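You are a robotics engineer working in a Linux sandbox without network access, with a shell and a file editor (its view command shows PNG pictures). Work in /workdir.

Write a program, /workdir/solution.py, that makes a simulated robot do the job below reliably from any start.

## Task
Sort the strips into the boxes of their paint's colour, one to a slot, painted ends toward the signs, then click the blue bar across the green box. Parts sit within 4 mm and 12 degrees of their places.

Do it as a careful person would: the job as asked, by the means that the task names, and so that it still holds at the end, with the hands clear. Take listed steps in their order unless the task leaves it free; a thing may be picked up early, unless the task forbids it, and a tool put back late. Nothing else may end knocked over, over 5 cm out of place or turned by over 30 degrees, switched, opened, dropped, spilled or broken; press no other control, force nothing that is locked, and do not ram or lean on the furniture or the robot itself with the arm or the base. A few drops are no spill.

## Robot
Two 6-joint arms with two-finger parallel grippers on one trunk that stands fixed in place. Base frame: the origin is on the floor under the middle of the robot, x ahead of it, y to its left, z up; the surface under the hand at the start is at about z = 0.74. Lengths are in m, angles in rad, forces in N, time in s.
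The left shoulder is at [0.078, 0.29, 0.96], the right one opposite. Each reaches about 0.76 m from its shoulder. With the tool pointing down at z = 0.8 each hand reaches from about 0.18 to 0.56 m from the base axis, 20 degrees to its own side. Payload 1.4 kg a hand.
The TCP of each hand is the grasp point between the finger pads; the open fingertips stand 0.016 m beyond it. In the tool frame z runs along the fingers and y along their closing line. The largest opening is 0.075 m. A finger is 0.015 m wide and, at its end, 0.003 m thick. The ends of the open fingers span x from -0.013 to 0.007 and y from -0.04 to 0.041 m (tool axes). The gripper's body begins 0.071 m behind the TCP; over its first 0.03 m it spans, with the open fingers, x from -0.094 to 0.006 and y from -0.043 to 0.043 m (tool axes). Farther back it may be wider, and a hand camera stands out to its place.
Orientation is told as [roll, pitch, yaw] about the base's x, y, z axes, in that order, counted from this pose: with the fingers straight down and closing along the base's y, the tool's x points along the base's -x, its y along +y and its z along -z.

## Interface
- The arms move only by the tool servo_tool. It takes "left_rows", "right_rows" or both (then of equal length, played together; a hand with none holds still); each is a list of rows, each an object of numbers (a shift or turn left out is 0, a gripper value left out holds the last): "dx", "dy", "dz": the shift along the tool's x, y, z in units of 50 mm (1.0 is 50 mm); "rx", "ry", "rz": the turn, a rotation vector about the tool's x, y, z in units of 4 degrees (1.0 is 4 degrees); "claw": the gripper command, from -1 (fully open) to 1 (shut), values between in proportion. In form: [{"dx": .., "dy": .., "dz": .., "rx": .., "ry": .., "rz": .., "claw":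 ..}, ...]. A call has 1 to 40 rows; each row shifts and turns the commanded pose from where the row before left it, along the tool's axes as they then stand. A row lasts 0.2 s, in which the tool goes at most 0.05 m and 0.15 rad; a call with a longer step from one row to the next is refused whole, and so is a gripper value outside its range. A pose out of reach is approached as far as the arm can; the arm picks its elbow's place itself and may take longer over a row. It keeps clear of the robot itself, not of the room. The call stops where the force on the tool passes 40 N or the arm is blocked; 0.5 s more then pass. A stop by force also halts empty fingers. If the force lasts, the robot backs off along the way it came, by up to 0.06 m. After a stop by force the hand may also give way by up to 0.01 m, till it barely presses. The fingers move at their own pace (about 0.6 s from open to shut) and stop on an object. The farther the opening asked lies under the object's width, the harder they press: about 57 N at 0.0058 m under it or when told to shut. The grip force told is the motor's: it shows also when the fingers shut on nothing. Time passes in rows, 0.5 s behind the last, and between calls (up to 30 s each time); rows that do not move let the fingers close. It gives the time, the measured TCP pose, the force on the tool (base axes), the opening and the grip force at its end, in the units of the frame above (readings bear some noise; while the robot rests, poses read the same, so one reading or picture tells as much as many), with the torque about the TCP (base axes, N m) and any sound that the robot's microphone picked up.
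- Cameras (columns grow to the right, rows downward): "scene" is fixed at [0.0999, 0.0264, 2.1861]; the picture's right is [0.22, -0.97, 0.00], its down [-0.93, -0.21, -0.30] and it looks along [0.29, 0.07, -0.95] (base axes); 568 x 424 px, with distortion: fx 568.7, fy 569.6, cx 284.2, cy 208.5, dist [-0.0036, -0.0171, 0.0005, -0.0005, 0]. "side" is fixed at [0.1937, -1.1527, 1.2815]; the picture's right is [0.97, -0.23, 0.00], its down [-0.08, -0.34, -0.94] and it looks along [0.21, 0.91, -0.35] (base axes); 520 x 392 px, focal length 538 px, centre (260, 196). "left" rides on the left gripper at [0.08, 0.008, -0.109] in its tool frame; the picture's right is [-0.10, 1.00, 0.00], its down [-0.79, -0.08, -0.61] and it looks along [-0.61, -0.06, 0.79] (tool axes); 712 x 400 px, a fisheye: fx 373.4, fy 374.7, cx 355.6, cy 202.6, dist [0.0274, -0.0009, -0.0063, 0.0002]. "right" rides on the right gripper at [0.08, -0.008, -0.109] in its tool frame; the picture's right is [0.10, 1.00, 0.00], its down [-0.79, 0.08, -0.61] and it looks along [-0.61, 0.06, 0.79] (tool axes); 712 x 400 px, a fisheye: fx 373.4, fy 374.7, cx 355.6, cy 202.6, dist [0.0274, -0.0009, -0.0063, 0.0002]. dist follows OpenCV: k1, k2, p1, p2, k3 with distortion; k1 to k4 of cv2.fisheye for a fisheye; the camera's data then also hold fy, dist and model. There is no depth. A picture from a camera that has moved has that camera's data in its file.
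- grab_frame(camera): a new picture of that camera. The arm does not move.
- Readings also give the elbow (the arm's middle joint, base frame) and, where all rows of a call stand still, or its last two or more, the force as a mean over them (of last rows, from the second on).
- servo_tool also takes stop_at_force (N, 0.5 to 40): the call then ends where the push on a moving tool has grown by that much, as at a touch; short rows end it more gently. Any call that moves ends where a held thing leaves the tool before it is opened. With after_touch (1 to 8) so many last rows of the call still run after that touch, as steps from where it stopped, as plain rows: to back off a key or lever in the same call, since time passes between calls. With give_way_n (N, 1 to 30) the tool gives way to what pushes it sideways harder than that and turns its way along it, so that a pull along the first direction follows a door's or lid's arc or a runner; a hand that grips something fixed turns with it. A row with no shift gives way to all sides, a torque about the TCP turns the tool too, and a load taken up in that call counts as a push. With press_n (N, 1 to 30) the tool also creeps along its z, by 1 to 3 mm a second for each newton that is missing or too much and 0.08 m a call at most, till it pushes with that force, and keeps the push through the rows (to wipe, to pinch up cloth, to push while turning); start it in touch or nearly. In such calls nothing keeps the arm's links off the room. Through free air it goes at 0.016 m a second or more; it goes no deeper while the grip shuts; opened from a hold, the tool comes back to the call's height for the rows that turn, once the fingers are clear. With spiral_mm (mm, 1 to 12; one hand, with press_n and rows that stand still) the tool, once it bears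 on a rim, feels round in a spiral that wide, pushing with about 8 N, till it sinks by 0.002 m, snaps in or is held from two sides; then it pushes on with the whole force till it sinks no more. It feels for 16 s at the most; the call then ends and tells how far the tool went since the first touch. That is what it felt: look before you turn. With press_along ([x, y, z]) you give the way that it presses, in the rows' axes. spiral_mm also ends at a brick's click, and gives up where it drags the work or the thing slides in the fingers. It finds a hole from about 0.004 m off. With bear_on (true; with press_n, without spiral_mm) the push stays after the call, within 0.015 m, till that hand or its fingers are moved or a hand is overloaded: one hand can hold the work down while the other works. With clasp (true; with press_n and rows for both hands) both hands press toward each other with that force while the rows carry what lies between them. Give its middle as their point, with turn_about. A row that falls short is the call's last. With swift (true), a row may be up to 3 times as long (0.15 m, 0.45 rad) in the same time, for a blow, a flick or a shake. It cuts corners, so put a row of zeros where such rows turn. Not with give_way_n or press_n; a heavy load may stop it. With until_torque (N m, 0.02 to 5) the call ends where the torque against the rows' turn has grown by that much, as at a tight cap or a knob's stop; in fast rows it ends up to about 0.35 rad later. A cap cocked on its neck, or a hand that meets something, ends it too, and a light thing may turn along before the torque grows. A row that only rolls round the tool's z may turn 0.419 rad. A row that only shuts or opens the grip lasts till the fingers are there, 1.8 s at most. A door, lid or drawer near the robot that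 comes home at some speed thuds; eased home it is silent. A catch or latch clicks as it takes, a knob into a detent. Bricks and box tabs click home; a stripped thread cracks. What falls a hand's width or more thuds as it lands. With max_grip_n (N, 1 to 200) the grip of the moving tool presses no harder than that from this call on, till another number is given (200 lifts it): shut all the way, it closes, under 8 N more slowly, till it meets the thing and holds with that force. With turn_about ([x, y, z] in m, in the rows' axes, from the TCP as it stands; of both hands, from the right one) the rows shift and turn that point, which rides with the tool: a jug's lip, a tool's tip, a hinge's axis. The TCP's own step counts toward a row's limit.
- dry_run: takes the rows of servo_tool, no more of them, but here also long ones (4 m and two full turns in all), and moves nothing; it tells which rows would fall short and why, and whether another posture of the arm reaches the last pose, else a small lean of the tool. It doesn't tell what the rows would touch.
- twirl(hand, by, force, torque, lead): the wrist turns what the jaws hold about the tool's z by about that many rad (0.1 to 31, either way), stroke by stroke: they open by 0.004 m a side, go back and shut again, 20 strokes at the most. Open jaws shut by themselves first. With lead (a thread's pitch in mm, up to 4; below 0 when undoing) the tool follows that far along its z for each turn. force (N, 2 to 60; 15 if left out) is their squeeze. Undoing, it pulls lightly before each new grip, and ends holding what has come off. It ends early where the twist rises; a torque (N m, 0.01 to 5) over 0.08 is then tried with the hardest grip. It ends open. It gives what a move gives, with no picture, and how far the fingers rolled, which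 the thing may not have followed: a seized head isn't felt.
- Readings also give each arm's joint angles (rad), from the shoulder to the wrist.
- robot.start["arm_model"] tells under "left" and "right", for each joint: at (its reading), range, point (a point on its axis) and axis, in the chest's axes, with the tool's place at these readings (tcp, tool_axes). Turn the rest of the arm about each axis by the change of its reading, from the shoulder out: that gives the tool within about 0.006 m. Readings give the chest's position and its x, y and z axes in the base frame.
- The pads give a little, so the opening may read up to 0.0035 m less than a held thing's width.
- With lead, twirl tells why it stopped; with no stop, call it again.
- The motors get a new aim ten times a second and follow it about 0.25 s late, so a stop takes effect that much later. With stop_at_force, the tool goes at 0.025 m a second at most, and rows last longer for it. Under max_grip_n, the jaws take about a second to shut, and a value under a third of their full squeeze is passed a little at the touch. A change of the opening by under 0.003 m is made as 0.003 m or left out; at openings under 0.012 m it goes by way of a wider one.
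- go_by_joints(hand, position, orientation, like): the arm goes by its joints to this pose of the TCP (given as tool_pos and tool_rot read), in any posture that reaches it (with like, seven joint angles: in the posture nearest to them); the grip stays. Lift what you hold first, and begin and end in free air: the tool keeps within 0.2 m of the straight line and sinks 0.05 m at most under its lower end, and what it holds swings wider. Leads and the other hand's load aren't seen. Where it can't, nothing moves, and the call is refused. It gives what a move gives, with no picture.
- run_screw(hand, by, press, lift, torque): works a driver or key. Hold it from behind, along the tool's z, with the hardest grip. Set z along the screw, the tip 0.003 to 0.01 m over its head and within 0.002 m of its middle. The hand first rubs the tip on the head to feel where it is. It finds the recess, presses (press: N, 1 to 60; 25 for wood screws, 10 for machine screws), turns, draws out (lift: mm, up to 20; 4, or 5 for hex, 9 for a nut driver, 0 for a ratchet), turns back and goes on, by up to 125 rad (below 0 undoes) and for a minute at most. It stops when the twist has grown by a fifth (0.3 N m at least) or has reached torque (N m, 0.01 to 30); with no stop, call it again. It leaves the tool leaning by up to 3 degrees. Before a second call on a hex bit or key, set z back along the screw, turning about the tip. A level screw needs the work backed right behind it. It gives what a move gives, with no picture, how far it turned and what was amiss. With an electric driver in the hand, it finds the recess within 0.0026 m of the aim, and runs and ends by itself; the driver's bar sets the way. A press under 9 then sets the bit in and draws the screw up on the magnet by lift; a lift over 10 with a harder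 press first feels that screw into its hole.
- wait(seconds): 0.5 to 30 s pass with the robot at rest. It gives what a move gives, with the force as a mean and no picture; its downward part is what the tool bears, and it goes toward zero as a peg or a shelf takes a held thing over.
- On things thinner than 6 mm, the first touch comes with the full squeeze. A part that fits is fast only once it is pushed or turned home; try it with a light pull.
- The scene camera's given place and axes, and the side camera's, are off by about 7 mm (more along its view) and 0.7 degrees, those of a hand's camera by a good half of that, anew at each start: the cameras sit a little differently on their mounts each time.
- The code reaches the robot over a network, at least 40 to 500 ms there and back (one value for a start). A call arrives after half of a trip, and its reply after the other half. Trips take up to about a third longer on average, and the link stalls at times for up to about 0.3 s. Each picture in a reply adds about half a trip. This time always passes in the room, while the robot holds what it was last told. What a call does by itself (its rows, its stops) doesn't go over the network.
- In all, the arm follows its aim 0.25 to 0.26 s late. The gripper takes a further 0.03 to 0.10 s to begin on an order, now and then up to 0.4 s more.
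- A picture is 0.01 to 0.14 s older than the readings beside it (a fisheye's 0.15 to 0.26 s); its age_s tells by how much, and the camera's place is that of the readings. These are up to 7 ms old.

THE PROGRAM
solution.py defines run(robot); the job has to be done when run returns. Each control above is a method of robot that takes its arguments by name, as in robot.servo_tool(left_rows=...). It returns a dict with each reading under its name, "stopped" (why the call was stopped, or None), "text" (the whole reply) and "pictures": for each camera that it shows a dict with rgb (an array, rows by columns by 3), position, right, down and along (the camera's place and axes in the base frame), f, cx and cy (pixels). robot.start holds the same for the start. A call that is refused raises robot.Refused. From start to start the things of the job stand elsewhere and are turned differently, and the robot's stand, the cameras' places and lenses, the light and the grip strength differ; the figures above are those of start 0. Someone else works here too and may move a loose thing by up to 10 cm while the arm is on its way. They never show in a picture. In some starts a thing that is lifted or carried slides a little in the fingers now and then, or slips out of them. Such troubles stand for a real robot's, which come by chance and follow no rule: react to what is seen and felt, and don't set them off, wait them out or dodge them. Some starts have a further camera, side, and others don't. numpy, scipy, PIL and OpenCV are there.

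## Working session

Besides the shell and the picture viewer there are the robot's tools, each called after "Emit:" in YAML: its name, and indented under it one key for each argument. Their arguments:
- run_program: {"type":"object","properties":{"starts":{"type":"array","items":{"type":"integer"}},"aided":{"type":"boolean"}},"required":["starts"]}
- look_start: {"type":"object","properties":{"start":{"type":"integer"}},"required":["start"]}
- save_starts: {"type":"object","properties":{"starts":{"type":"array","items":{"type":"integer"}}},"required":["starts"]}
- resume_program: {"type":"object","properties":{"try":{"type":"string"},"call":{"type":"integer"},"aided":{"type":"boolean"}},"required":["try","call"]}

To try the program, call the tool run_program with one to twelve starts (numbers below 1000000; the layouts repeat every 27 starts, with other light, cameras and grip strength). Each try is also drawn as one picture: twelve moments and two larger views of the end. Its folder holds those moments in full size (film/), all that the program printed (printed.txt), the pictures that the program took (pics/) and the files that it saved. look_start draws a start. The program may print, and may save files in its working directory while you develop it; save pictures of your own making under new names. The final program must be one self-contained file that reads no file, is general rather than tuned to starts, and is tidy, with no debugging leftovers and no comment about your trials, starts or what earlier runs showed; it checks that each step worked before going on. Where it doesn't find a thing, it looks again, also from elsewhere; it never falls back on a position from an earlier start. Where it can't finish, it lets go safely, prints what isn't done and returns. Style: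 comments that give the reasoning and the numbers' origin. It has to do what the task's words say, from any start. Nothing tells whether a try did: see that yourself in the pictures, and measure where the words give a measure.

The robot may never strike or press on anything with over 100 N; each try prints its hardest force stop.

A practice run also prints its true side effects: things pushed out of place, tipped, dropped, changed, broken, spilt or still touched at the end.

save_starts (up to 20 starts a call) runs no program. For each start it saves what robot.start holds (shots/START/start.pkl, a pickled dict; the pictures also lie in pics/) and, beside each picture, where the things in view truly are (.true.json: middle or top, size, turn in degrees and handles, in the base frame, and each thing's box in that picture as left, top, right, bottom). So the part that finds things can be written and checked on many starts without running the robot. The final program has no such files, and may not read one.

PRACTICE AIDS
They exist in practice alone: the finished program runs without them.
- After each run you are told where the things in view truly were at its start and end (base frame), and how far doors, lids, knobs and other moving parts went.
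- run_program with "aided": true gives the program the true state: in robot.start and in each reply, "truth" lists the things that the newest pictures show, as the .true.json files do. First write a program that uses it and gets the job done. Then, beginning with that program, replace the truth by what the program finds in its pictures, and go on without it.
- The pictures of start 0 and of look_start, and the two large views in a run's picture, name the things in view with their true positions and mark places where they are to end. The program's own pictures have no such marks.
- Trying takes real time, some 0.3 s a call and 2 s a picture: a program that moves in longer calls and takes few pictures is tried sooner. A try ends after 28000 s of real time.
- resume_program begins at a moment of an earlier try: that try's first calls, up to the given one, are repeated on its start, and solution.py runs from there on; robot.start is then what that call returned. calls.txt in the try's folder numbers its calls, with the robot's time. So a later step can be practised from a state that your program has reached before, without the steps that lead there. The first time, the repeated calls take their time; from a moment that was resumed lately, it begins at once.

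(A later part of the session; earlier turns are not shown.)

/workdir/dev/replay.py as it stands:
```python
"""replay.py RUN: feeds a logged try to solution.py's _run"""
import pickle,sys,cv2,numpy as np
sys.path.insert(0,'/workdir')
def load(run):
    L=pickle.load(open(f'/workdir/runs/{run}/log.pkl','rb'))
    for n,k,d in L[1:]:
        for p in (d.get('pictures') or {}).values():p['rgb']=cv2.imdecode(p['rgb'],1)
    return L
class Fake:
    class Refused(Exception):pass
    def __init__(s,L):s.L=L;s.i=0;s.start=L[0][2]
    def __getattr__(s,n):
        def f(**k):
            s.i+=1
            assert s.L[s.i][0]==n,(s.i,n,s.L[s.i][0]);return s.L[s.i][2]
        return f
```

Emit:
run_program:
  starts: [297,311]
  aided: true

```text
start 297: the program ran to its end; ended at 156 s after 93 calls; force stops 0; side effects: keeper bar is still touched; picture: runs/034_start297/film.png
truly, at the start (base frame, m): yellow-tipped strip middle [0.5, 0.486, 0.766], turned -108.0 degrees; green-tipped strip middle [0.493, 0.465, 0.766], turned -108.0 degrees; green-tipped strip middle [0.486, 0.444, 0.766], turned 72.0 degrees; yellow-tipped strip middle [0.48, 0.423, 0.766], turned -108.0 degrees; green-tipped strip middle [0.473, 0.402, 0.766], turned -108.0 degrees; yellow-tipped strip middle [0.466, 0.381, 0.766], turned 72.0 degrees; yellow-tipped strip middle [0.459, 0.36, 0.766], turned -108.0 degrees; green-tipped strip middle [0.453, 0.339, 0.766], turned -108.0 degrees; green-tipped strip middle [0.389, -0.206, 0.766], turned -96.0 degrees; red-tipped strip middle [0.386, -0.227, 0.766], turned 84.0 degrees; green-tipped strip middle [0.384, -0.249, 0.766], turned -96.0 degrees; green-tipped strip middle [0.382, -0.271, 0.766], turned -96.0 degrees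; red-tipped strip middle [0.38, -0.293, 0.766], turned -96.0 degrees; red-tipped strip middle [0.378, -0.315, 0.766], turned -96.0 degrees; green-tipped strip middle [0.376, -0.337, 0.766], turned 84.0 degrees; red-tipped strip middle [0.374, -0.359, 0.766], turned -96.0 degrees
truly, at the end (base frame, m): yellow-tipped strip middle [0.5, 0.486, 0.766], turned -108.0 degrees; green-tipped strip middle [0.493, 0.465, 0.766], turned -108.0 degrees; green-tipped strip middle [0.486, 0.444, 0.766], turned 72.0 degrees; yellow-tipped strip middle [0.48, 0.423, 0.766], turned -108.0 degrees; green-tipped strip middle [0.473, 0.402, 0.766], turned -108.0 degrees; yellow-tipped strip middle [0.466, 0.381, 0.766], turned 72.0 degrees; yellow-tipped strip middle [0.459, 0.36, 0.766], turned -108.0 degrees; green-tipped strip middle [0.453, 0.339, 0.766], turned -108.0 degrees; green-tipped strip middle [0.389, -0.206, 0.766], turned -96.0 degrees; red-tipped strip middle [0.386, -0.227, 0.766], turned 84.0 degrees; green-tipped strip middle [0.384, -0.249, 0.766], turned -96.0 degrees; green-tipped strip middle [0.382, -0.271, 0.766], turned -96.0 degrees; red-tipped strip middle [0.38, -0.293, 0.766], turned -96.0 degrees; red-tipped strip middle [0.378, -0.315, 0.766], turned -96.0 degrees; green-tipped strip middle [0.376, -0.337, 0.766], turned 84.0 degrees; red-tipped strip middle [0.374, -0.359, 0.766], turned -96.0 degrees
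27 votes {0: 2.69, 90: 1.71, -90: 1.95, 180: 1.81} opening 21.1
turn -90
ine 918, in travel
    self.move(goal, before=between(self.tool, start, 0.03, 0.1) + way + way[-1:], **options)
    ~~~~~~~~~^^^^^^^^^^^^^^^^^^^^^^^^^^^^^^^^^^^^^^^^^^^^^^^^^^^^^^^^^^^^^^^^^^^^^^^^^^^^^^^
  File "solution.py", line 900, in move
    self.follow(path[1:-1], **options)
    ~~~~~~~~~~~^^^^^^^^^^^^^^^^^^^^^^^
  File "solution.py", line 890, in follow
    self.play(aims + aims[-1:] * rest, opening)
    ~~~~~~~~~^^^^^^^^^^^^^^^^^^^^^^^^^^^^^^^^^^
  File "solution.py", line 876, in play
    raise Trouble(f"the {self.name} arm was stopped")
<run_path>.Trouble: the left arm was stopped

start 311: the program ran to its end; ended at 163 s after 94 calls; force stops 0; side effects: keeper bar is still touched; picture: runs/034_start311/film.png
truly, at the start (base frame, m): yellow-tipped strip middle [0.424, 0.45, 0.766], turned -57.0 degrees; green-tipped strip middle [0.436, 0.431, 0.766], turned -57.0 degrees; green-tipped strip middle [0.448, 0.413, 0.766], turned 123.0 degrees; yellow-tipped strip middle [0.46, 0.394, 0.766], turned -57.0 degrees; green-tipped strip middle [0.472, 0.376, 0.766], turned -57.0 degrees; yellow-tipped strip middle [0.483, 0.358, 0.766], turned 123.0 degrees; yellow-tipped strip middle [0.495, 0.339, 0.766], turned -57.0 degrees; green-tipped strip middle [0.507, 0.321, 0.766], turned -57.0 degrees; green-tipped strip middle [0.569, -0.243, 0.766], turned -80.0 degrees; red-tipped strip middle [0.573, -0.264, 0.766], turned 100.0 degrees; green-tipped strip middle [0.577, -0.286, 0.766], turned -80.0 degrees; green-tipped strip middle [0.581, -0.308, 0.766], turned -80.0 degrees; red-tipped strip middle [0.585, -0.329, 0.766], turned -80.0 degrees;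 red-tipped strip middle [0.589, -0.351, 0.766], turned -80.0 degrees; green-tipped strip middle [0.592, -0.373, 0.766], turned 100.0 degrees; red-tipped strip middle [0.596, -0.394, 0.766], turned -80.0 degrees
truly, at the end (base frame, m): yellow-tipped strip middle [0.424, 0.45, 0.766], turned -57.0 degrees; green-tipped strip middle [0.436, 0.431, 0.766], turned -57.0 degrees; green-tipped strip middle [0.448, 0.413, 0.766], turned 123.0 degrees; yellow-tipped strip middle [0.46, 0.394, 0.766], turned -57.0 degrees; green-tipped strip middle [0.472, 0.376, 0.766], turned -57.0 degrees; yellow-tipped strip middle [0.483, 0.358, 0.766], turned 123.0 degrees; yellow-tipped strip middle [0.495, 0.339, 0.766], turned -57.0 degrees; green-tipped strip middle [0.507, 0.321, 0.766], turned -57.0 degrees; green-tipped strip middle [0.569, -0.243, 0.766], turned -80.0 degrees; red-tipped strip middle [0.573, -0.264, 0.766], turned 100.0 degrees; green-tipped strip middle [0.577, -0.286, 0.766], turned -80.0 degrees; green-tipped strip middle [0.581, -0.308, 0.766], turned -80.0 degrees; red-tipped strip middle [0.585, -0.329, 0.766], turned -80.0 degrees; red-tipped strip middle [0.589, -0.351, 0.766], turned -80.0 degrees; green-tipped strip middle [0.592, -0.373, 0.766], turned 100.0 degrees; red-tipped strip middle [0.596, -0.394, 0.766], turned -80.0 degrees
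26 votes {0: 1.86, 90: 1.31, -90: 1.29, 180: 1.33} opening 21.1
turn -90
ine 918, in travel
    self.move(goal, before=between(self.tool, start, 0.03, 0.1) + way + way[-1:], **options)
    ~~~~~~~~~^^^^^^^^^^^^^^^^^^^^^^^^^^^^^^^^^^^^^^^^^^^^^^^^^^^^^^^^^^^^^^^^^^^^^^^^^^^^^^^
  File "solution.py", line 900, in move
    self.follow(path[1:-1], **options)
    ~~~~~~~~~~~^^^^^^^^^^^^^^^^^^^^^^^
  File "solution.py", line 890, in follow
    self.play(aims + aims[-1:] * rest, opening)
    ~~~~~~~~~^^^^^^^^^^^^^^^^^^^^^^^^^^^^^^^^^^
  File "solution.py", line 876, in play
    raise Trouble(f"the {self.name} arm was stopped")
<run_path>.Trouble: the left arm was stopped
```

```bash
cd /workdir; for r in 297 311; do grep -E 'STOP|free_place|turn_up' runs/034_start$r/notes.txt | tail -3 | cut -c1-330; python - <<E
import sys;sys.path+=['/workdir','/workdir/dev']
from replay import *
L=load('034_start$r');print(L[-1][2]['text'][:900])
E
done
```

```text
[27 156] STOP None ["left hand out of reach, approached as far as the arm can: row 20 (row 20: the arm would meet the robot's body; short by 0.009 m and 0.0 rad)"]
    job.turn_up(placer, grip)
  File "solution.py", line 1746, in turn_up
time: 155.9
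left_tool_pos: [0.3411, -0.0122, 0.8096]
left_tool_rot: [1.189, -0.197, -1.979]
left_force: [-0.7, 0.5, 1.2]
left_moment: [0.04, 0.06, -0.02]
left_opening: 0.0211
left_grasp_force: 55.3
left_joint angles: [1.143, 0.712, 0.0, 2.478, -1.159, 2.173, -1.084]
left_elbow: [0.1398, 0.1249, 1.16]
left hand out of reach, approached as far as the arm can: row 20 (row 20: the arm would meet the robot's body; short by 0.009 m and 0.0 rad)
right_tool_pos: [0.2401, -0.4613, 0.9809]
right_tool_rot: [-0.015, 0.023, 0.023]
right_force: [0.0, -0.4, -0.4]
right_moment: [-0.03, -0.03, -0.03]
right_opening: 0.075
right_grasp_force: 0.0
right_joint angles: [-0.606, 0.021, 0.0, 1.805, 1.325, 1.597, -0.628]
right_elbow: [0.0809, -0.3148, 1.224]
left joints allow a turn about the tool's z of: [0.0, -2.793]
chest position: [0.0001, -0.0, 0.9602]
chest axes: [[1.0, 0.0, 0.0], [0.0, 1.0, 0.0], [0.0, 0.0
[26 162] STOP None ["left hand out of reach, approached as far as the arm can: row 18 (row 18: the arm would meet the robot's body; short by 0.013 m and 0.0 rad)"]
    job.turn_up(placer, grip)
  File "solution.py", line 1746, in turn_up
time: 162.5
left_tool_pos: [0.3337, -0.1827, 0.7946]
left_tool_rot: [1.143, -0.22, -2.4]
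left_force: [-1.8, 1.6, 1.3]
left_moment: [0.06, 0.05, 0.01]
left_opening: 0.0211
left_grasp_force: 55.1
left_joint angles: [1.203, 0.908, 0.0, 1.965, -0.871, 1.82, -1.216]
left_elbow: [0.1419, 0.087, 1.1231]
left hand out of reach, approached as far as the arm can: row 18 (row 18: the arm would meet the robot's body; short by 0.013 m and 0.0 rad)
right_tool_pos: [0.2529, -0.4596, 0.9785]
right_tool_rot: [0.012, -0.035, -0.012]
right_force: [0.2, 0.5, 0.1]
right_moment: [0.0, 0.0, -0.02]
right_opening: 0.075
right_grasp_force: 0.0
right_joint angles: [-0.611, 0.03, 0.0, 1.796, 1.293, 1.541, -0.6]
right_elbow: [0.0831, -0.3159, 1.2239]
left joints allow a turn about the tool's z of: [0.0, -3.316]
chest position: [-0.0001, -0.0001, 0.9601]
chest axes: [[1.0, 0.0, 0.0], [0.0, 1.0, 0.0], [0.0, 0.0, 1.0]]
```

```bash
cd /workdir; ls; wc -l src/*; cat build.sh; cat src/a_geo.py
```

```text
build.sh
dev
old
pics
runs
shots
solution.py
src
start0
tools.py
v
  141 src/a_geo.py
  328 src/b_vision.py
  274 src/c_shapes.py
  226 src/d_arm.py
  282 src/e_job.py
  226 src/f_strips.py
  363 src/g_bar.py
   24 src/h_run.py
 1864 total
#!/bin/bash
# build.sh [extra files]: the source parts plus the logging wrapper
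cd /workdir; cat src/[a-z]_*.py "$@" dev/wrap.py > solution.py; python -c "import solution"
"""Sort the strips into the boxes of their colour, then click the blue bar across the green box.

1. Find the boxes and both racks, and read each strip's colour and which way it faces.
2. Move the strips one by one.  One that faces the wrong way, or whose slot the other arm reaches
   better, is stood on the table and taken anew.
3. Bring the bar within reach, lay it into the green box's notches and press it until it snaps.

The arms' readings are off by millimetres and degrees, and a slot leaves 2 mm of play.  So every
fine move is steered by the hand's own camera: the edges of a known shape (fingers, rack, boxes,
strip, bar) are fitted to the picture, which gives that thing's pose relative to the fingers.  The
share of its edges that are found there tells whether the fit is right.

Poses are 4 x 4 matrices in metres.  Shapes are given in millimetres, as measured in hand-camera
pictures.  In a thing's frame z is up, and x runs along the bar or the strips (toward the signs).
"""
from contextlib import suppress
from copy import copy
from itertools import product

import cv2
import numpy as np
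from scipy.ndimage import gaussian_filter1d
from scipy.optimize import least_squares
from scipy.spatial.transform import Rotation

MM = 0.001
DEG = np.pi / 180
TABLE = 0.74  # from the robot's description


class Trouble(Exception):
    """A step did not work out."""


# ---------------------------------------------------------------------------------- geometry

def pose(rotation=np.eye(3), position=(0, 0, 0)):
    result = np.eye(4)
    result[:3, :3], result[:3, 3] = rotation, position
    return result


def shift(x=0.0, y=0.0, z=0.0):
    return pose(position=(x, y, z))


def turn(roll=0.0, pitch=0.0, yaw=0.0):
    return pose(Rotation.from_euler("xyz", [roll, pitch, yaw]).as_matrix())


NO_TURN, HALF_TURN = turn(), turn(yaw=np.pi)
BASE = pose()


def raised(frame, height):
    return shift(z=height) @ frame


def inverse(frame):
    return pose(frame[:3, :3].T, -frame[:3, :3].T @ frame[:3, 3])


def carry(frame, points):
    """Points given in a frame, told in the frame that it is given in."""
    return np.asarray(points) @ frame[:3, :3].T + frame[:3, 3]


def from_step(step):
    """A pose from six numbers: a shift and a rotation vector."""
    return pose(Rotation.from_rotvec(step[3:]).as_matrix(), step[:3])


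def to_step(frame):
    return np.r_[frame[:3, 3], Rotation.from_matrix(frame[:3, :3]).as_rotvec()]


def levelled(frame, height):
    """A level pose at this height, with the frame's place and heading on the floor plan."""
    return shift(*frame[:2, 3], height) @ turn(yaw=np.arctan2(frame[1, 0], frame[0, 0]))


def between(start, end, length, angle):
    """Poses on the straight way from start (left out) to end, in steps of at most this size."""
    step = to_step(inverse(start) @ end)
    count = int(max(np.linalg.norm(step[:3]) / length, np.linalg.norm(step[3:]) / angle)) + 1
    return [start @ from_step(step * (i + 1) / count) for i in range(count)]


# ---------------------------------------------------------------------------------- kinematics

DOWN = pose(np.diag([-1.0, 1.0, -1.0]))  # the tool with its fingers straight down
# Link lengths and joint ranges are those of robot.start["arm_model"].  The joints are counted here
# as: swing, shoulder, elbow (0 is straight), wrist pitch, wrist side and wrist roll.
SHOULDER = np.array([0.06, 0.30, 0.96])  # on the left arm's upright axis
SHOULDER_OUT, UPPER_ARM, FOREARM, WRIST = 0.020, 0.264, 0.2523, 0.0737
WRIST_TO_TCP = np.array([0.0434, 0.0, 0.1665])
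# The ranges are cut by 0.04 rad, and the elbow stays bent by 0.2 rad, which costs 3 mm of reach.
LOWEST = np.array([-2.5, -1.49, 0.20, -1.25, -1.49, -2.02])
HIGHEST = np.array([2.5, 2.02, 2.77, 1.73, 1.49, 2.02])


def joints_for(tool, side, least_bend=0.0):
    """The joint angles for a tool pose, or a stack of poses, and the reach to spare.

    side is 1 for the left arm and -1 for the right one.
    """
    rows = np.moveaxis(tool[..., :3, :], -2, 0)
    wrist = [row @ [*-WRIST_TO_TCP, 1] - at for row, at in zip(rows, SHOULDER * [1, side, 1])]
    swing = np.arctan2(wrist[1], wrist[0])
    # The parts of the tool's three axes that point outward, across and up.
    x, y, upward = (np.moveaxis(row, -1, 0) for row in rows)
    outward, across = x * np.cos(swing) + y * np.sin(swing), y * np.cos(swing) - x * np.sin(swing)
    pitch = np.arctan2(-outward[2], -upward[2])
    # Upper arm and forearm make a triangle in the upright plane.
    out = np.hypot(wrist[0], wrist[1]) + WRIST * np.sin(pitch) - SHOULDER_OUT
    up = wrist[2] + WRIST * np.cos(pitch)
    span = np.hypot(out, up)
    elbow = np.arccos(np.clip((span ** 2 - UPPER_ARM ** 2 - FOREARM ** 2)
                              / (2 * UPPER_ARM * FOREARM), -1, np.cos(least_bend)))
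    shoulder = np.arctan2(out, up) - np.arctan2(FOREARM * np.sin(elbow),
                                                UPPER_ARM + FOREARM * np.cos(elbow))
    behind = upward[2] * outward - outward[2] * upward
    angles = [swing, shoulder, elbow, np.pi + pitch - shoulder - elbow,
              np.arcsin(np.clip(across[2], -1, 1)), np.arctan2(behind[1], behind[0])]
    return np.stack(angles, -1), UPPER_ARM + FOREARM - span


def tool_for(angles, side):
    """The tool's pose at these joint angles."""
    swing, shoulder, elbow, wrist, lean, roll = angles
    pitch = shoulder + elbow + wrist - np.pi
    links = np.array([UPPER_ARM, FOREARM, -WRIST])
    slopes = [shoulder, shoulder + elbow, pitch]
    return (shift(*SHOULDER * [1, side, 1]) @ turn(yaw=swing)
            @ shift(SHOULDER_OUT + links @ np.sin(slopes), 0, links @ np.cos(slopes))
            @ turn(lean, pitch) @ turn(yaw=roll) @ DOWN @ shift(*WRIST_TO_TCP))


def tilted(tilt):
    """The tool with its fingers leaning ahead by this angle."""
    return turn(pitch=-tilt) @ DOWN
```

```bash
cd /workdir; cat src/d_arm.py
```

```text
# ---------------------------------------------------------------------------------- the arms

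# In rad, to either side: how far a link trails its motor's reading (the gears' play), and how far
# the aim has to lead before the link follows (that play and the friction's dead band).  Measured
# by moving each joint to and fro, and comparing aim, reading and the hand camera's picture.
PLAY = np.array([2.4, 1.4, 0.9, 1.1, 1.3, 0.7]) / 1000
LEAD = PLAY + np.array([1.2, 4.5, 4.0, 8.0, 8.5, 8.5]) / 1000
STIFFNESS = np.array([400, 400, 280, 14, 14, 14])  # N m per rad, from readings under load
ROW_UNITS = np.repeat([0.05, 4 * DEG], 3)  # of servo_tool, which takes 40 rows of 0.2 s at most
STRETCHED = 0.75  # the elbow's bend 35 mm short of full stretch
WIDE_OPEN = 75 * MM
CLEAR = TABLE + 78 * MM  # 12 mm above the signs
ELBOW_ROOM = 110 * MM  # the camera meets the upper arm at 75 mm from the shoulder's upright axis


class Arm:
    """One arm and its camera.  Poses given to it and by it are true ones, not readings."""

    def __init__(self, robot, name):
        self.robot, self.name = robot, name
        self.side = 1 if name == "left" else -1
        self.offsets = np.zeros(6)  # true joint angles less the read ones
        self.droop = np.zeros(6)  # how far the joints rest short of their aim, friction apart
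        self.lead = np.zeros(6)  # how far the aim now leads for the friction's sake
        self.angles = np.zeros(6)  # the read ones, with the play taken out
        self.snaps = 0  # how many it has heard
        self.read(robot.start)
        self.aim = self.reading
        self.mount = inverse(self.reading) @ View(robot.start["pictures"][name]).camera
        self.held = None  # the pose of what it holds, in the tool's frame
        self.farthest = np.inf  # the x beyond which that might meet the instruction board

    def listen(self, reply):
        self.snaps += "snap" in str(reply.get("heard"))
        return reply

    def read(self, reply):
        self.reading = (shift(*reply[self.name + "_tool_pos"])
                        @ turn(*reply[self.name + "_tool_rot"]) @ DOWN)
        motors = joints_for(self.reading, self.side)[0]
        self.angles = np.clip(self.angles, motors - PLAY, motors + PLAY)
        self.opening = reply[self.name + "_opening"]
        self.force = np.array(reply[self.name + "_force"])

    @property
    def tool(self):
        return tool_for(self.angles + self.offsets, self.side)

    def angles_for(self, tool):
        """The readings that give this pose.  One out of reach gets the arm at full stretch."""
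        return joints_for(tool, self.side, LOWEST[2] + self.offsets[2] + 0.01)[0] - self.offsets

    def from_shoulder(self, frame):
        """The place of a pose, or a stack of them, on the floor plan, counted from the shoulder."""
        return frame[..., :2, 3] - SHOULDER[:2] * [1, self.side]

    def facing(self, frame):
        """A level pose at this one's place, with its x pointing away from the shoulder."""
        x, y = self.from_shoulder(frame)
        return shift(*frame[:3, 3]) @ turn(yaw=np.arctan2(y, x))

    def ease(self, tool):
        """How far the pose lies within the joints' ranges, in rad.

        1 mm counts as 0.01 rad: of reach beyond a reserve of 8 mm, or of the camera's room.
        """
        angles, spare = joints_for(tool, self.side)
        angles = angles - self.offsets
        camera_out = np.linalg.norm(self.from_shoulder(tool @ self.mount), axis=-1)
        spare = np.minimum(spare - 8 * MM, camera_out - ELBOW_ROOM + 20 * MM)
        return np.minimum(10 * spare, np.minimum(angles - LOWEST, HIGHEST - angles).min(-1))

    def lowest(self, tool):
        """The height of the lowest point of the hand and of what it holds.  The bar's bulk stands
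        for a strip's as well."""
        centres, radii = hand_balls(tool)
        low = (centres[:, 2] - radii).min()
        if self.held is None:
            return low
        return min(low, carry(tool @ self.held, BAR_ENDS)[:, 2].min() - BAR_MIDDLE * MM)

    def miss(self, goal, points, frame=BASE):
        """How far points of the tool lie from where they would at goal, along the frame's axes."""
        return (carry(self.tool, points) - carry(goal, points)) @ frame[:3, :3]

    # ------------------------------------------------------------------------------ seeing

    def look(self):
        picture = self.listen(self.robot.grab_frame(camera=self.name))["pictures"][self.name]
        view = View(picture, self.tool @ self.mount)
        view.blind = finger_shadow(view, self.tool, self.opening)
        return view

    def find_mount(self, view):
        """The camera sits 4 mm and 0.4 degrees askew on the hand: the open fingers in its picture
        tell how.  Mends the view too, and says whether they were found."""
        view.blind[:] = False
        fingers, share = fit(view, finger_shape(self.opening), self.tool, spread(4, 0.4))
        if share < 0.7:
            return False
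        self.mount = inverse(fingers) @ view.camera
        view.camera = self.tool @ self.mount
        view.blind = finger_shadow(view, self.tool, self.opening)
        return True

    # ------------------------------------------------------------------------------ moving

    def play(self, aims, opening=None):
        """Send a run of joint aims, and check that the robot went through with them."""
        rows = []
        for angles in aims:
            # Kept within the ranges, so that the robot's aim stays the one reckoned here.
            aim = tool_for(np.clip(angles, LOWEST, HIGHEST), self.side)
            for goal in between(self.aim, aim, 0.048, 0.14):  # just under a row's limits
                step = to_step(inverse(self.aim) @ goal) / ROW_UNITS
                rows.append(dict(zip(("dx", "dy", "dz", "rx", "ry", "rz"), step.tolist())))
                self.aim = goal
        if opening is not None:
            rows[0]["claw"] = float(1 - 2 * opening / WIDE_OPEN)
        for first in range(0, len(rows), 40):
            reply = self.robot.servo_tool(**{self.name + "_rows": rows[first:first + 40]})
            self.read(self.listen(reply))
            stopped = reply["stopped"] or "out of reach" in reply["text"]
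            if stopped:
                self.aim, self.lead, self.droop = self.reading, np.zeros(6), np.zeros(6)
            # Shut on a strip the fingers read 1 mm, on nothing 0.
            if self.held is not None and self.opening < 0.5 * MM:
                self.held = None
                raise Trouble(f"the {self.name} hand has lost what it held")
            if stopped:
                raise Trouble(f"the {self.name} arm was stopped")

    def follow(self, path, opening=None, rest=2, free=True, bearing=0):
        """Go through these poses, one a row, and rest for so many rows.

        The aim leads by the friction.  What a hand in free air still lacks then is droop; a third
        of it is learnt each time, since stick and slip blur any single reading.
        """
        aims, angles = [], self.angles
        for tool in path:
            wanted = np.clip(self.angles_for(tool), LOWEST, HIGHEST)
            self.lead = np.clip(self.lead + 4 * (wanted - angles), -LEAD, LEAD)
            angles = wanted
            aims.append(angles + self.lead + self.droop + bearing)
        self.play(aims + aims[-1:] * rest, opening)
        if free and rest:
            self.droop = np.clip(self.droop + 0.35 * (angles - self.angles), -0.03, 0.03)

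    def move(self, *tools, speed=0.2, before=(), **options):
        """Go through the poses before, then straight to each tool pose at this speed in m/s."""
        path = [self.tool, *before]
        for goal in tools:
            # The arm follows 0.25 s late: a row's pause lets it reach each corner.
            path += between(path[-1], goal, speed / 5, min(0.12, 0.8 * speed)) + [goal]
        self.follow(path[1:-1], **options)

    def cleared(self, tool):
        """The pose moved clear of the upper arm, the instruction board and the signs."""
        out = self.from_shoulder(tool @ self.mount)
        out *= max(0, ELBOW_ROOM / np.linalg.norm(out) - 1)
        if self.held is not None:
            out[0] -= max(0, carry(tool @ self.held, BAR_ENDS)[:, 0].max() - self.farthest)
        return shift(*out, max(0, CLEAR - self.lowest(tool))) @ tool

    def travel(self, goal, **options):
        """A long way.  It is made joint by joint, so that the wrist turns the way round that its
        range allows.  That tilts and swings the hand, so each pose on the way is cleared."""
        start, end = self.cleared(self.tool), self.cleared(goal)
        first, last = self.angles_for(start), self.angles_for(end)
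        count = int(max(*abs(last - first) / 0.1, np.linalg.norm((end - start)[:3, 3]) / 0.035)) + 1
        way = [self.cleared(tool_for(angles + self.offsets, self.side))
               for angles in np.linspace(first, last, count + 1)]
        self.move(goal, before=between(self.tool, start, 0.03, 0.1) + way + way[-1:], **options)

    def approach(self, goal):
        """A short, straight way.  Near full stretch the joints turn far for it, and one move would
        end 8 mm aside; in steps of 4 mm the droop is learnt before the end."""
        if self.angles_for(goal)[2] < STRETCHED:
            for tool in between(self.tool, goal, 4 * MM, 0.1)[:-1]:
                self.move(tool, rest=1)
        self.move(goal, speed=0.05)

    def settle(self, goal, points, within, frame=BASE, tries=6):
        """Move until the points are this near their goals.  Stick and slip take a few tries."""
        for _ in range(tries):
            if (abs(self.miss(goal, points, frame)) <= within).all():
                break
            self.move(goal, speed=0.04, rest=1)

    def lift(self):
        """Draw what it holds gently out of its seat."""
        self.move(raised(self.tool, 15 * MM), speed=0.05, rest=0)

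    def rise(self, speed=0.2):
        """Go straight up, clear of the signs."""
        if self.lowest(self.tool) < CLEAR - 5 * MM:
            self.move(raised(self.tool, CLEAR - self.lowest(self.tool)), speed=speed, rest=0)

    def press(self, force, depth=14 * MM, way=(0, 0, -1), step=1.5 * MM):
        """Push the aim on until the hand is borne with this force, or a snap sounds.  Says whether
        one of them came.  The arm yields 1 mm to about 3 N, so a step adds only a few newtons."""
        start, snaps = self.tool, self.snaps
        for gone in np.arange(step, depth, step):
            self.follow([shift(*np.multiply(way, gone)) @ start], rest=1, free=False)
            if self.force[2] > force or self.snaps > snaps:
                return True
        return False

    def bearing(self, force):
        """How far the joints' aims must lead for the fingertip to bear down with this force.
        Aiming lower instead would bend the soft wrist, and tilt the hand."""
        heights = [carry(tool_for(self.angles + change, self.side), TIP)[2]
                   for change in np.r_[np.zeros((1, 6)), 1e-4 * np.eye(6)]]
        return force * (heights[0] - np.array(heights[1:])) / 1e-4 / STIFFNESS

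    def relax(self):
        """Stop pushing: aim at where the arm is."""
        self.lead = np.zeros(6)
        self.play([self.angles + self.droop] * 2)

    def grip(self, opening, rest=2):
        """Hold still while the fingers move, which takes 0.6 s for their whole way."""
        rows = 4 if abs(opening - self.opening) > 20 * MM else rest
        self.play([joints_for(self.aim, self.side)[0]] * rows, opening)
```

```bash
cd /workdir; cat src/e_job.py
```

```text
# ---------------------------------------------------------------------------------- the table

RACK_SEEN = 0.88  # a fit that is one slot off finds up to 0.85 of a rack's edges


class Table:
    """What stands where, and the moves that strips and bar have in common."""

    def __init__(self, robot):
        self.robot = robot
        self.arms = [Arm(robot, "left"), Arm(robot, "right")]
        self.working = None
        self.sightings = []  # (arm, joint angles, pose seen from the tool, whether of the boxes)
        self.boxes = {}  # the boxes' pose as each arm last saw it
        self.rack = {}  # the pose of each arm's rack
        self.fixtures = [(BASE, BODY_BULK)]  # poses and blocks of other things in the way
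        self.waiting = {}  # for each arm: y of a rack slot -> (colour, painted end points ahead)
        self.placed = []  # y of the box slots that are filled

    @property
    def holder(self):
        return next((arm for arm in self.arms if arm.held is not None), None)

    def park(self, arm):
        """High at its own side: out of the other arm's way and of the scene camera's."""
        arm.rise()
        arm.travel(shift(0.25, 0.46 * arm.side, 0.98) @ DOWN, opening=WIDE_OPEN, rest=1)

    def use(self, arm):
        """One arm works at a time (or none), the other is parked."""
        if self.working not in (None, arm):
            self.park(self.working)
        self.working = arm

    def back_off(self):
        """After a step that went wrong: straight up, slowly."""
        if self.working is not None:
            with suppress(Trouble):
                self.working.rise(speed=0.06)

    # ------------------------------------------------------------------------------ finding

    def survey(self):
        for arm in self.arms:
            self.park(arm)
        for arm in self.arms[::-1]:
            self.find_boxes(arm)
            self.find_rack(arm)
        colours = [colour for rack in self.waiting.values() for colour, _ in rack.values()]
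        if any(colours.count(colour) > count for colour, (_, count) in BOXES.items()):
            raise Trouble("there are more strips of one colour than slots")

    def overviews(self, arm):
        """Pictures of the table, as many as are asked for: from the scene camera, then from the
        hand held high and turned to either side, ahead and toward the robot."""
        self.use(None)
        view = View(self.robot.grab_frame(camera="scene")["pictures"]["scene"])
        if self.sightings:
            # Its given pose is off by 20 mm on the table; the known boxes mend that to 4 mm.
            boxes = self.boxes[self.sightings[-1][0]]
            seen, share = fit(view, boxes_shape(), boxes, spread([20, 20, 12], [FIXED, FIXED, 0.7]))
            if share > 0.6:
                view.camera = boxes @ inverse(seen) @ view.camera
        yield view
        self.use(arm)
        for x, y, z, yaw, tilt in ((0.38, 0.25, 1.02, 0.2, 0.45), (0.38, 0.15, 1.02, -0.4, 0.45),
                                   (0.46, 0.3, 1.02, 0, 0.45), (0.3, 0.12, 0.9, -0.5, -0.2)):
            arm.travel(shift(x, y * arm.side, z) @ turn(yaw=yaw * arm.side) @ tilted(tilt))
            yield arm.look()

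    def look_from(self, arm, frame, back, aside, height, yaw=0.0):
        """Look at a thing from this place in its frame, or the nearest one in easy reach."""
        self.use(arm)
        for nearer, tilt in product(np.arange(0, 0.4, 0.01), (20, 25, 30, 35)):
            tool = (frame @ shift(0, aside, height) @ turn(yaw=yaw) @ shift(-back - nearer)
                    @ tilted(tilt * DEG))
            if arm.ease(tool) > 0.12:
                arm.rise()
                arm.travel(tool, opening=WIDE_OPEN)
                return arm.look()
        raise Trouble("a thing lies out of sight")

    def find_boxes(self, arm):
        """Spot the boxes, which are screwed down facing the robot, and measure them from two
        places.  A right fit finds 0.8 of their edges or more, a wrong one under 0.45."""
        yaws, area = np.arange(-12, 13, 3) * DEG, (0.2, 0.9, -0.5, 0.5)
        for overview in self.overviews(arm):
            boxes, score = spot(overview, BOX_PATCHES, 25, yaws, area)
            boxes = self.boxes[arm] = raised(boxes, BOX_FOOT * MM)
            if score < 0.15:
                continue
            # The dark fingers show best against the boxes.
            view = self.look_from(arm, boxes, 0.07, 0.02 * arm.side, 0.11, -0.5 * arm.side)
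            if not arm.find_mount(view):
                continue
            first, first_share = search(view, boxes_shape(), boxes, 0.8)
            sighting = (arm, arm.angles, inverse(arm.tool) @ first, True)
            view = self.look_from(arm, boxes, 0.06, 0.15 * arm.side, 0.09)
            second, share = search(view, boxes_shape(), first, 0.8)
            if min(first_share, share) > 0.7:
                self.sightings += [sighting, (arm, arm.angles, inverse(arm.tool) @ second, True)]
                return self.calibrate()
        raise Trouble("the boxes are not found")

    def find_rack(self, arm):
        """Find the rack on the arm's side of the boxes and, the first time, read its paint."""
        shape = rack_shape(self.waiting.get(arm, RACK_SLOTS))
        area = (0.2, 0.8, *sorted([self.boxes[arm][1, 3] + 0.1 * arm.side, 0.8 * arm.side]))
        for overview in self.overviews(arm):
            rack, score = spot(overview, RACK_PATCHES, 15, np.arange(-45, 45, 3) * DEG, area)
            rack = rack @ shift(15 * MM)  # the brown base reaches farther back than ahead
            if score < 0.1:
                continue
            sightings, paint = [], 0
            # From several places, since a finger hides some strips in each picture.
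            for aside, height in ((0, 0.14), (-0.022, 0.10), (0.022, 0.10), (0, 0.10)):
                view = self.look_from(arm, rack, 0.05, aside, height)
                rack, share = search(view, shape, rack, 0.92)
                if share > RACK_SEEN:
                    sightings.append((arm, arm.angles, inverse(arm.tool) @ rack, False))
                    paint = paint + paint_seen(view, rack)
            if len(sightings) < 2:
                continue
            if arm not in self.waiting:
                # In every slot one colour and end has to win by far.
                second, first = np.sort(paint.reshape(len(RACK_SLOTS), -1))[:, -2:].T
                if (first < 3 * second + 4).any():
                    continue
                self.waiting[arm] = dict(zip(RACK_SLOTS, map(paint_named, paint)))
            self.sightings += sightings
            return self.calibrate()
        raise Trouble(f"the {arm.name} rack is not found")

    def find_board(self):
        """The instruction board stands somewhere behind the boxes, and is only to be avoided.  A
        right fit finds 0.8 of its edges or more."""
        arm, doubt = self.arms[0], spread([20, 20, 4], [FIXED, FIXED, 3])
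        places = [levelled(self.boxes[arm], TABLE) @ shift(x, y) @ turn(yaw=yaw) for x, y, yaw
                  in product((0.13, 0.18, 0.23), np.arange(-0.2, 0.21, 0.04), (-0.15, 0, 0.15))]
        for view in self.overviews(arm):
            board, share = best_of(fit(view, board_shape(), place, doubt) for place in places)
            if share > 0.75:
                self.fixtures.append((board, BOARD_BULK))
                for arm in self.arms:  # at the height of travel its face lies 45 mm farther
                    arm.farthest = carry(board, BOARD_BULK[0] * [0, 1, 0])[:, 0].min()
                return

    def calibrate(self):
        """Find the joint offsets with which the boxes keep one place and all things lie level.

        Each miss counts by what is to be expected: 0.04 rad for an offset, 20 mm for the boxes'
        first place, 1 to 1.5 mm and 0.25 degrees for a sighting.
        """
        boxes = levelled(next(iter(self.boxes.values())), TABLE + BOX_FOOT * MM)

        def misses(values):
            fixed = boxes @ shift(*values[12:14]) @ turn(yaw=values[14])
            parts = [values[:12] / 0.04, values[12:] / 0.02]
            for arm, angles, relative, is_boxes in self.sightings:
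                offsets = values[:12].reshape(2, 6)[self.arms.index(arm)]
                seen = tool_for(angles + offsets, arm.side) @ relative
                if is_boxes:
                    parts.append(to_step(inverse(fixed) @ seen) / spread(1.5, 0.25))
                else:
                    parts.append([(seen[2, 3] - TABLE) / MM, *seen[:2, 2] / (0.25 * DEG)])
            return np.concatenate(parts)

        result = least_squares(misses, np.zeros(15), loss="soft_l1")
        for arm, offsets in zip(self.arms, result.x[:12].reshape(2, 6)):
            arm.offsets = offsets
        for arm, angles, relative, is_boxes in self.sightings:
            seen = tool_for(angles + arm.offsets, arm.side) @ relative
            (self.boxes if is_boxes else self.rack)[arm] = seen

    def see_boxes(self, arm, view):
        """Measure the boxes anew: the arm's error changes by millimetres with its posture."""
        for doubt in (spread(4, 0.8), spread(8, 1.5)):
            boxes, share = fit(view, boxes_shape(self.placed), self.boxes[arm], doubt)
            if share > 0.6:
                self.boxes[arm] = boxes
                return boxes
        raise Trouble("the boxes are not seen")

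    def see_rack(self, arm, view):
        """As see_boxes.  A rack may have been moved, so a jump needs a surer fit."""
        shape, last = rack_shape(self.waiting[arm]), self.rack[arm]
        rack, share = best_in_row(view, shape, fit(view, shape, last, spread(4, 0.8)))
        if share < (RACK_SEEN if np.linalg.norm((rack - last)[:3, 3]) > 8 * MM else 0.6):
            raise Trouble("a rack is not where it was")
        self.rack[arm] = rack
        return rack

    # ------------------------------------------------------------------------------ handling

    def obstacles(self, arm, margin=0.0):
        """The poses and blocks of all that is in the way."""
        things = [(self.boxes[arm], BOX_BULK), *self.fixtures,
                  *((rack, RACK_BULK) for rack in self.rack.values())]
        return [(frame, bulk + [[-margin], [margin]]) for frame, bulk in things]

    def room(self, arm, points):
        """How far each point lies from the nearest obstacle."""
        return np.min([clearance(frame, bulk, points) for frame, bulk in self.obstacles(arm)], 0)

    def hand_room(self, arm, tool, opening=35 * MM):
        """The hand's clearance; only the fingers may come near the table."""
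        centres, radii = hand_balls(tool, opening)
        over_table = (centres[..., 2] - radii - TABLE)[..., -len(PALM_BALLS):]
        return np.minimum((self.room(arm, centres) - radii).min(-1), over_table.min(-1))

    def reach_for(self, arm, thing, grip, see, opening, hover):
        """Bring the open fingers round a thing, after lining them up just above it.

        see(view, guess) finds the thing's pose.  Returns that pose and the last view.
        """
        self.use(arm)
        arm.rise()
        arm.travel(raised(withdrawn(thing, grip, hover), 20 * MM), opening=opening, rest=0)
        points, along = [TIP, TIP - [0.04, 0, 0]], thing @ turn(roll=np.arcsin(grip[2, 1]))
        # The slack is along the thing, across it and in depth.  Across, the fingers have 4 mm.
        for height, slack in ((hover, np.array([8, 2.5, 8]) * MM), (0, np.array([3, 1.3, 2]) * MM)):
            for _ in range(4):
                goal = withdrawn(thing, grip, height)
                if arm.ease(goal) < -0.045:  # the reserve of reach is used up
                    raise Trouble("a thing lies out of reach")
                arm.approach(goal)
                arm.settle(goal, points, slack, along, tries=3)
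                view = arm.look()
                thing = see(view, thing)
                miss = abs(arm.miss(withdrawn(thing, grip, height), points, along))
                if (miss < slack).all():
                    break
            if miss[:, 1].max() > 4 * MM:
                raise Trouble("the fingers do not line up")
        return thing, view

    def free_place(self, arm, taker, grip, height):
        """The best pose on the bare table before the boxes for arm to put down what it holds, and
        for taker to take it with this grip.

        The least of its margins counts: the arms' ease, the thing's room beyond 25 mm and the
        hands' room beyond 8 mm.  1 mm of room is worth 0.012 and 0.02 rad.
        """
        line = np.linspace(*BAR_ENDS, 9)
        boxes, best = self.boxes[arm], (None, 0)
        edge = boxes[0, 3] - 0.34  # the table's near edge, as the scene camera shows it
        for x, y, yaw in product(np.arange(-0.26, -0.13, 0.02), np.arange(-0.3, 0.31, 0.03),
                                 np.arange(0, 360, 15) * DEG):
            place = shift(boxes[0, 3] + x, boxes[1, 3] + y, TABLE + height) @ turn(yaw=yaw)
            points = carry(place, line)
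            merit = 12 * (min(*self.room(arm, points), *points[:, 0] - edge) - 25 * MM)
            for mover, tool in ((arm, place @ inverse(arm.held)), (taker, place @ grip)):
                if merit > best[1]:
                    merit = min(merit, mover.ease(tool), mover.ease(raised(tool, 80 * MM)),
                                20 * (self.hand_room(arm, tool) - 8 * MM))
            if merit > best[1]:
                best = (place, merit)
        if best[0] is None:
            raise Trouble("there is no free place on the table")
        return best[0]

    def put_down(self, taker, grip):
        """Set what is held on the table for taker and its grip, and say where it stands."""
        arm = self.holder
        height = BAR_MIDDLE if arm.opening > BAR_SIDE * MM else STRIP_MIDDLE
        place = self.free_place(arm, taker, grip, height * MM)
        tool, width = place @ inverse(arm.held), arm.opening
        arm.lift()
        arm.travel(raised(tool, 25 * MM), rest=0)
        arm.move(raised(tool, 4 * MM), speed=0.05, rest=1)
        if not arm.press(10, 24 * MM):  # so firm that a slanting thing swings flat
            raise Trouble("the table is not felt")
        arm.relax()
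        stands, grip = arm.tool @ arm.held, inverse(arm.held)
        arm.held = None
        # Fingers that are 2 mm away on each side keep a wobbling strip from tipping over.
        arm.grip(width + 5 * MM)
        arm.grip(max(24 * MM, width + 10 * MM))
        arm.move(withdrawn(stands, grip, 25 * MM), speed=0.05, rest=0)
        return levelled(stands, place[2, 3])
```

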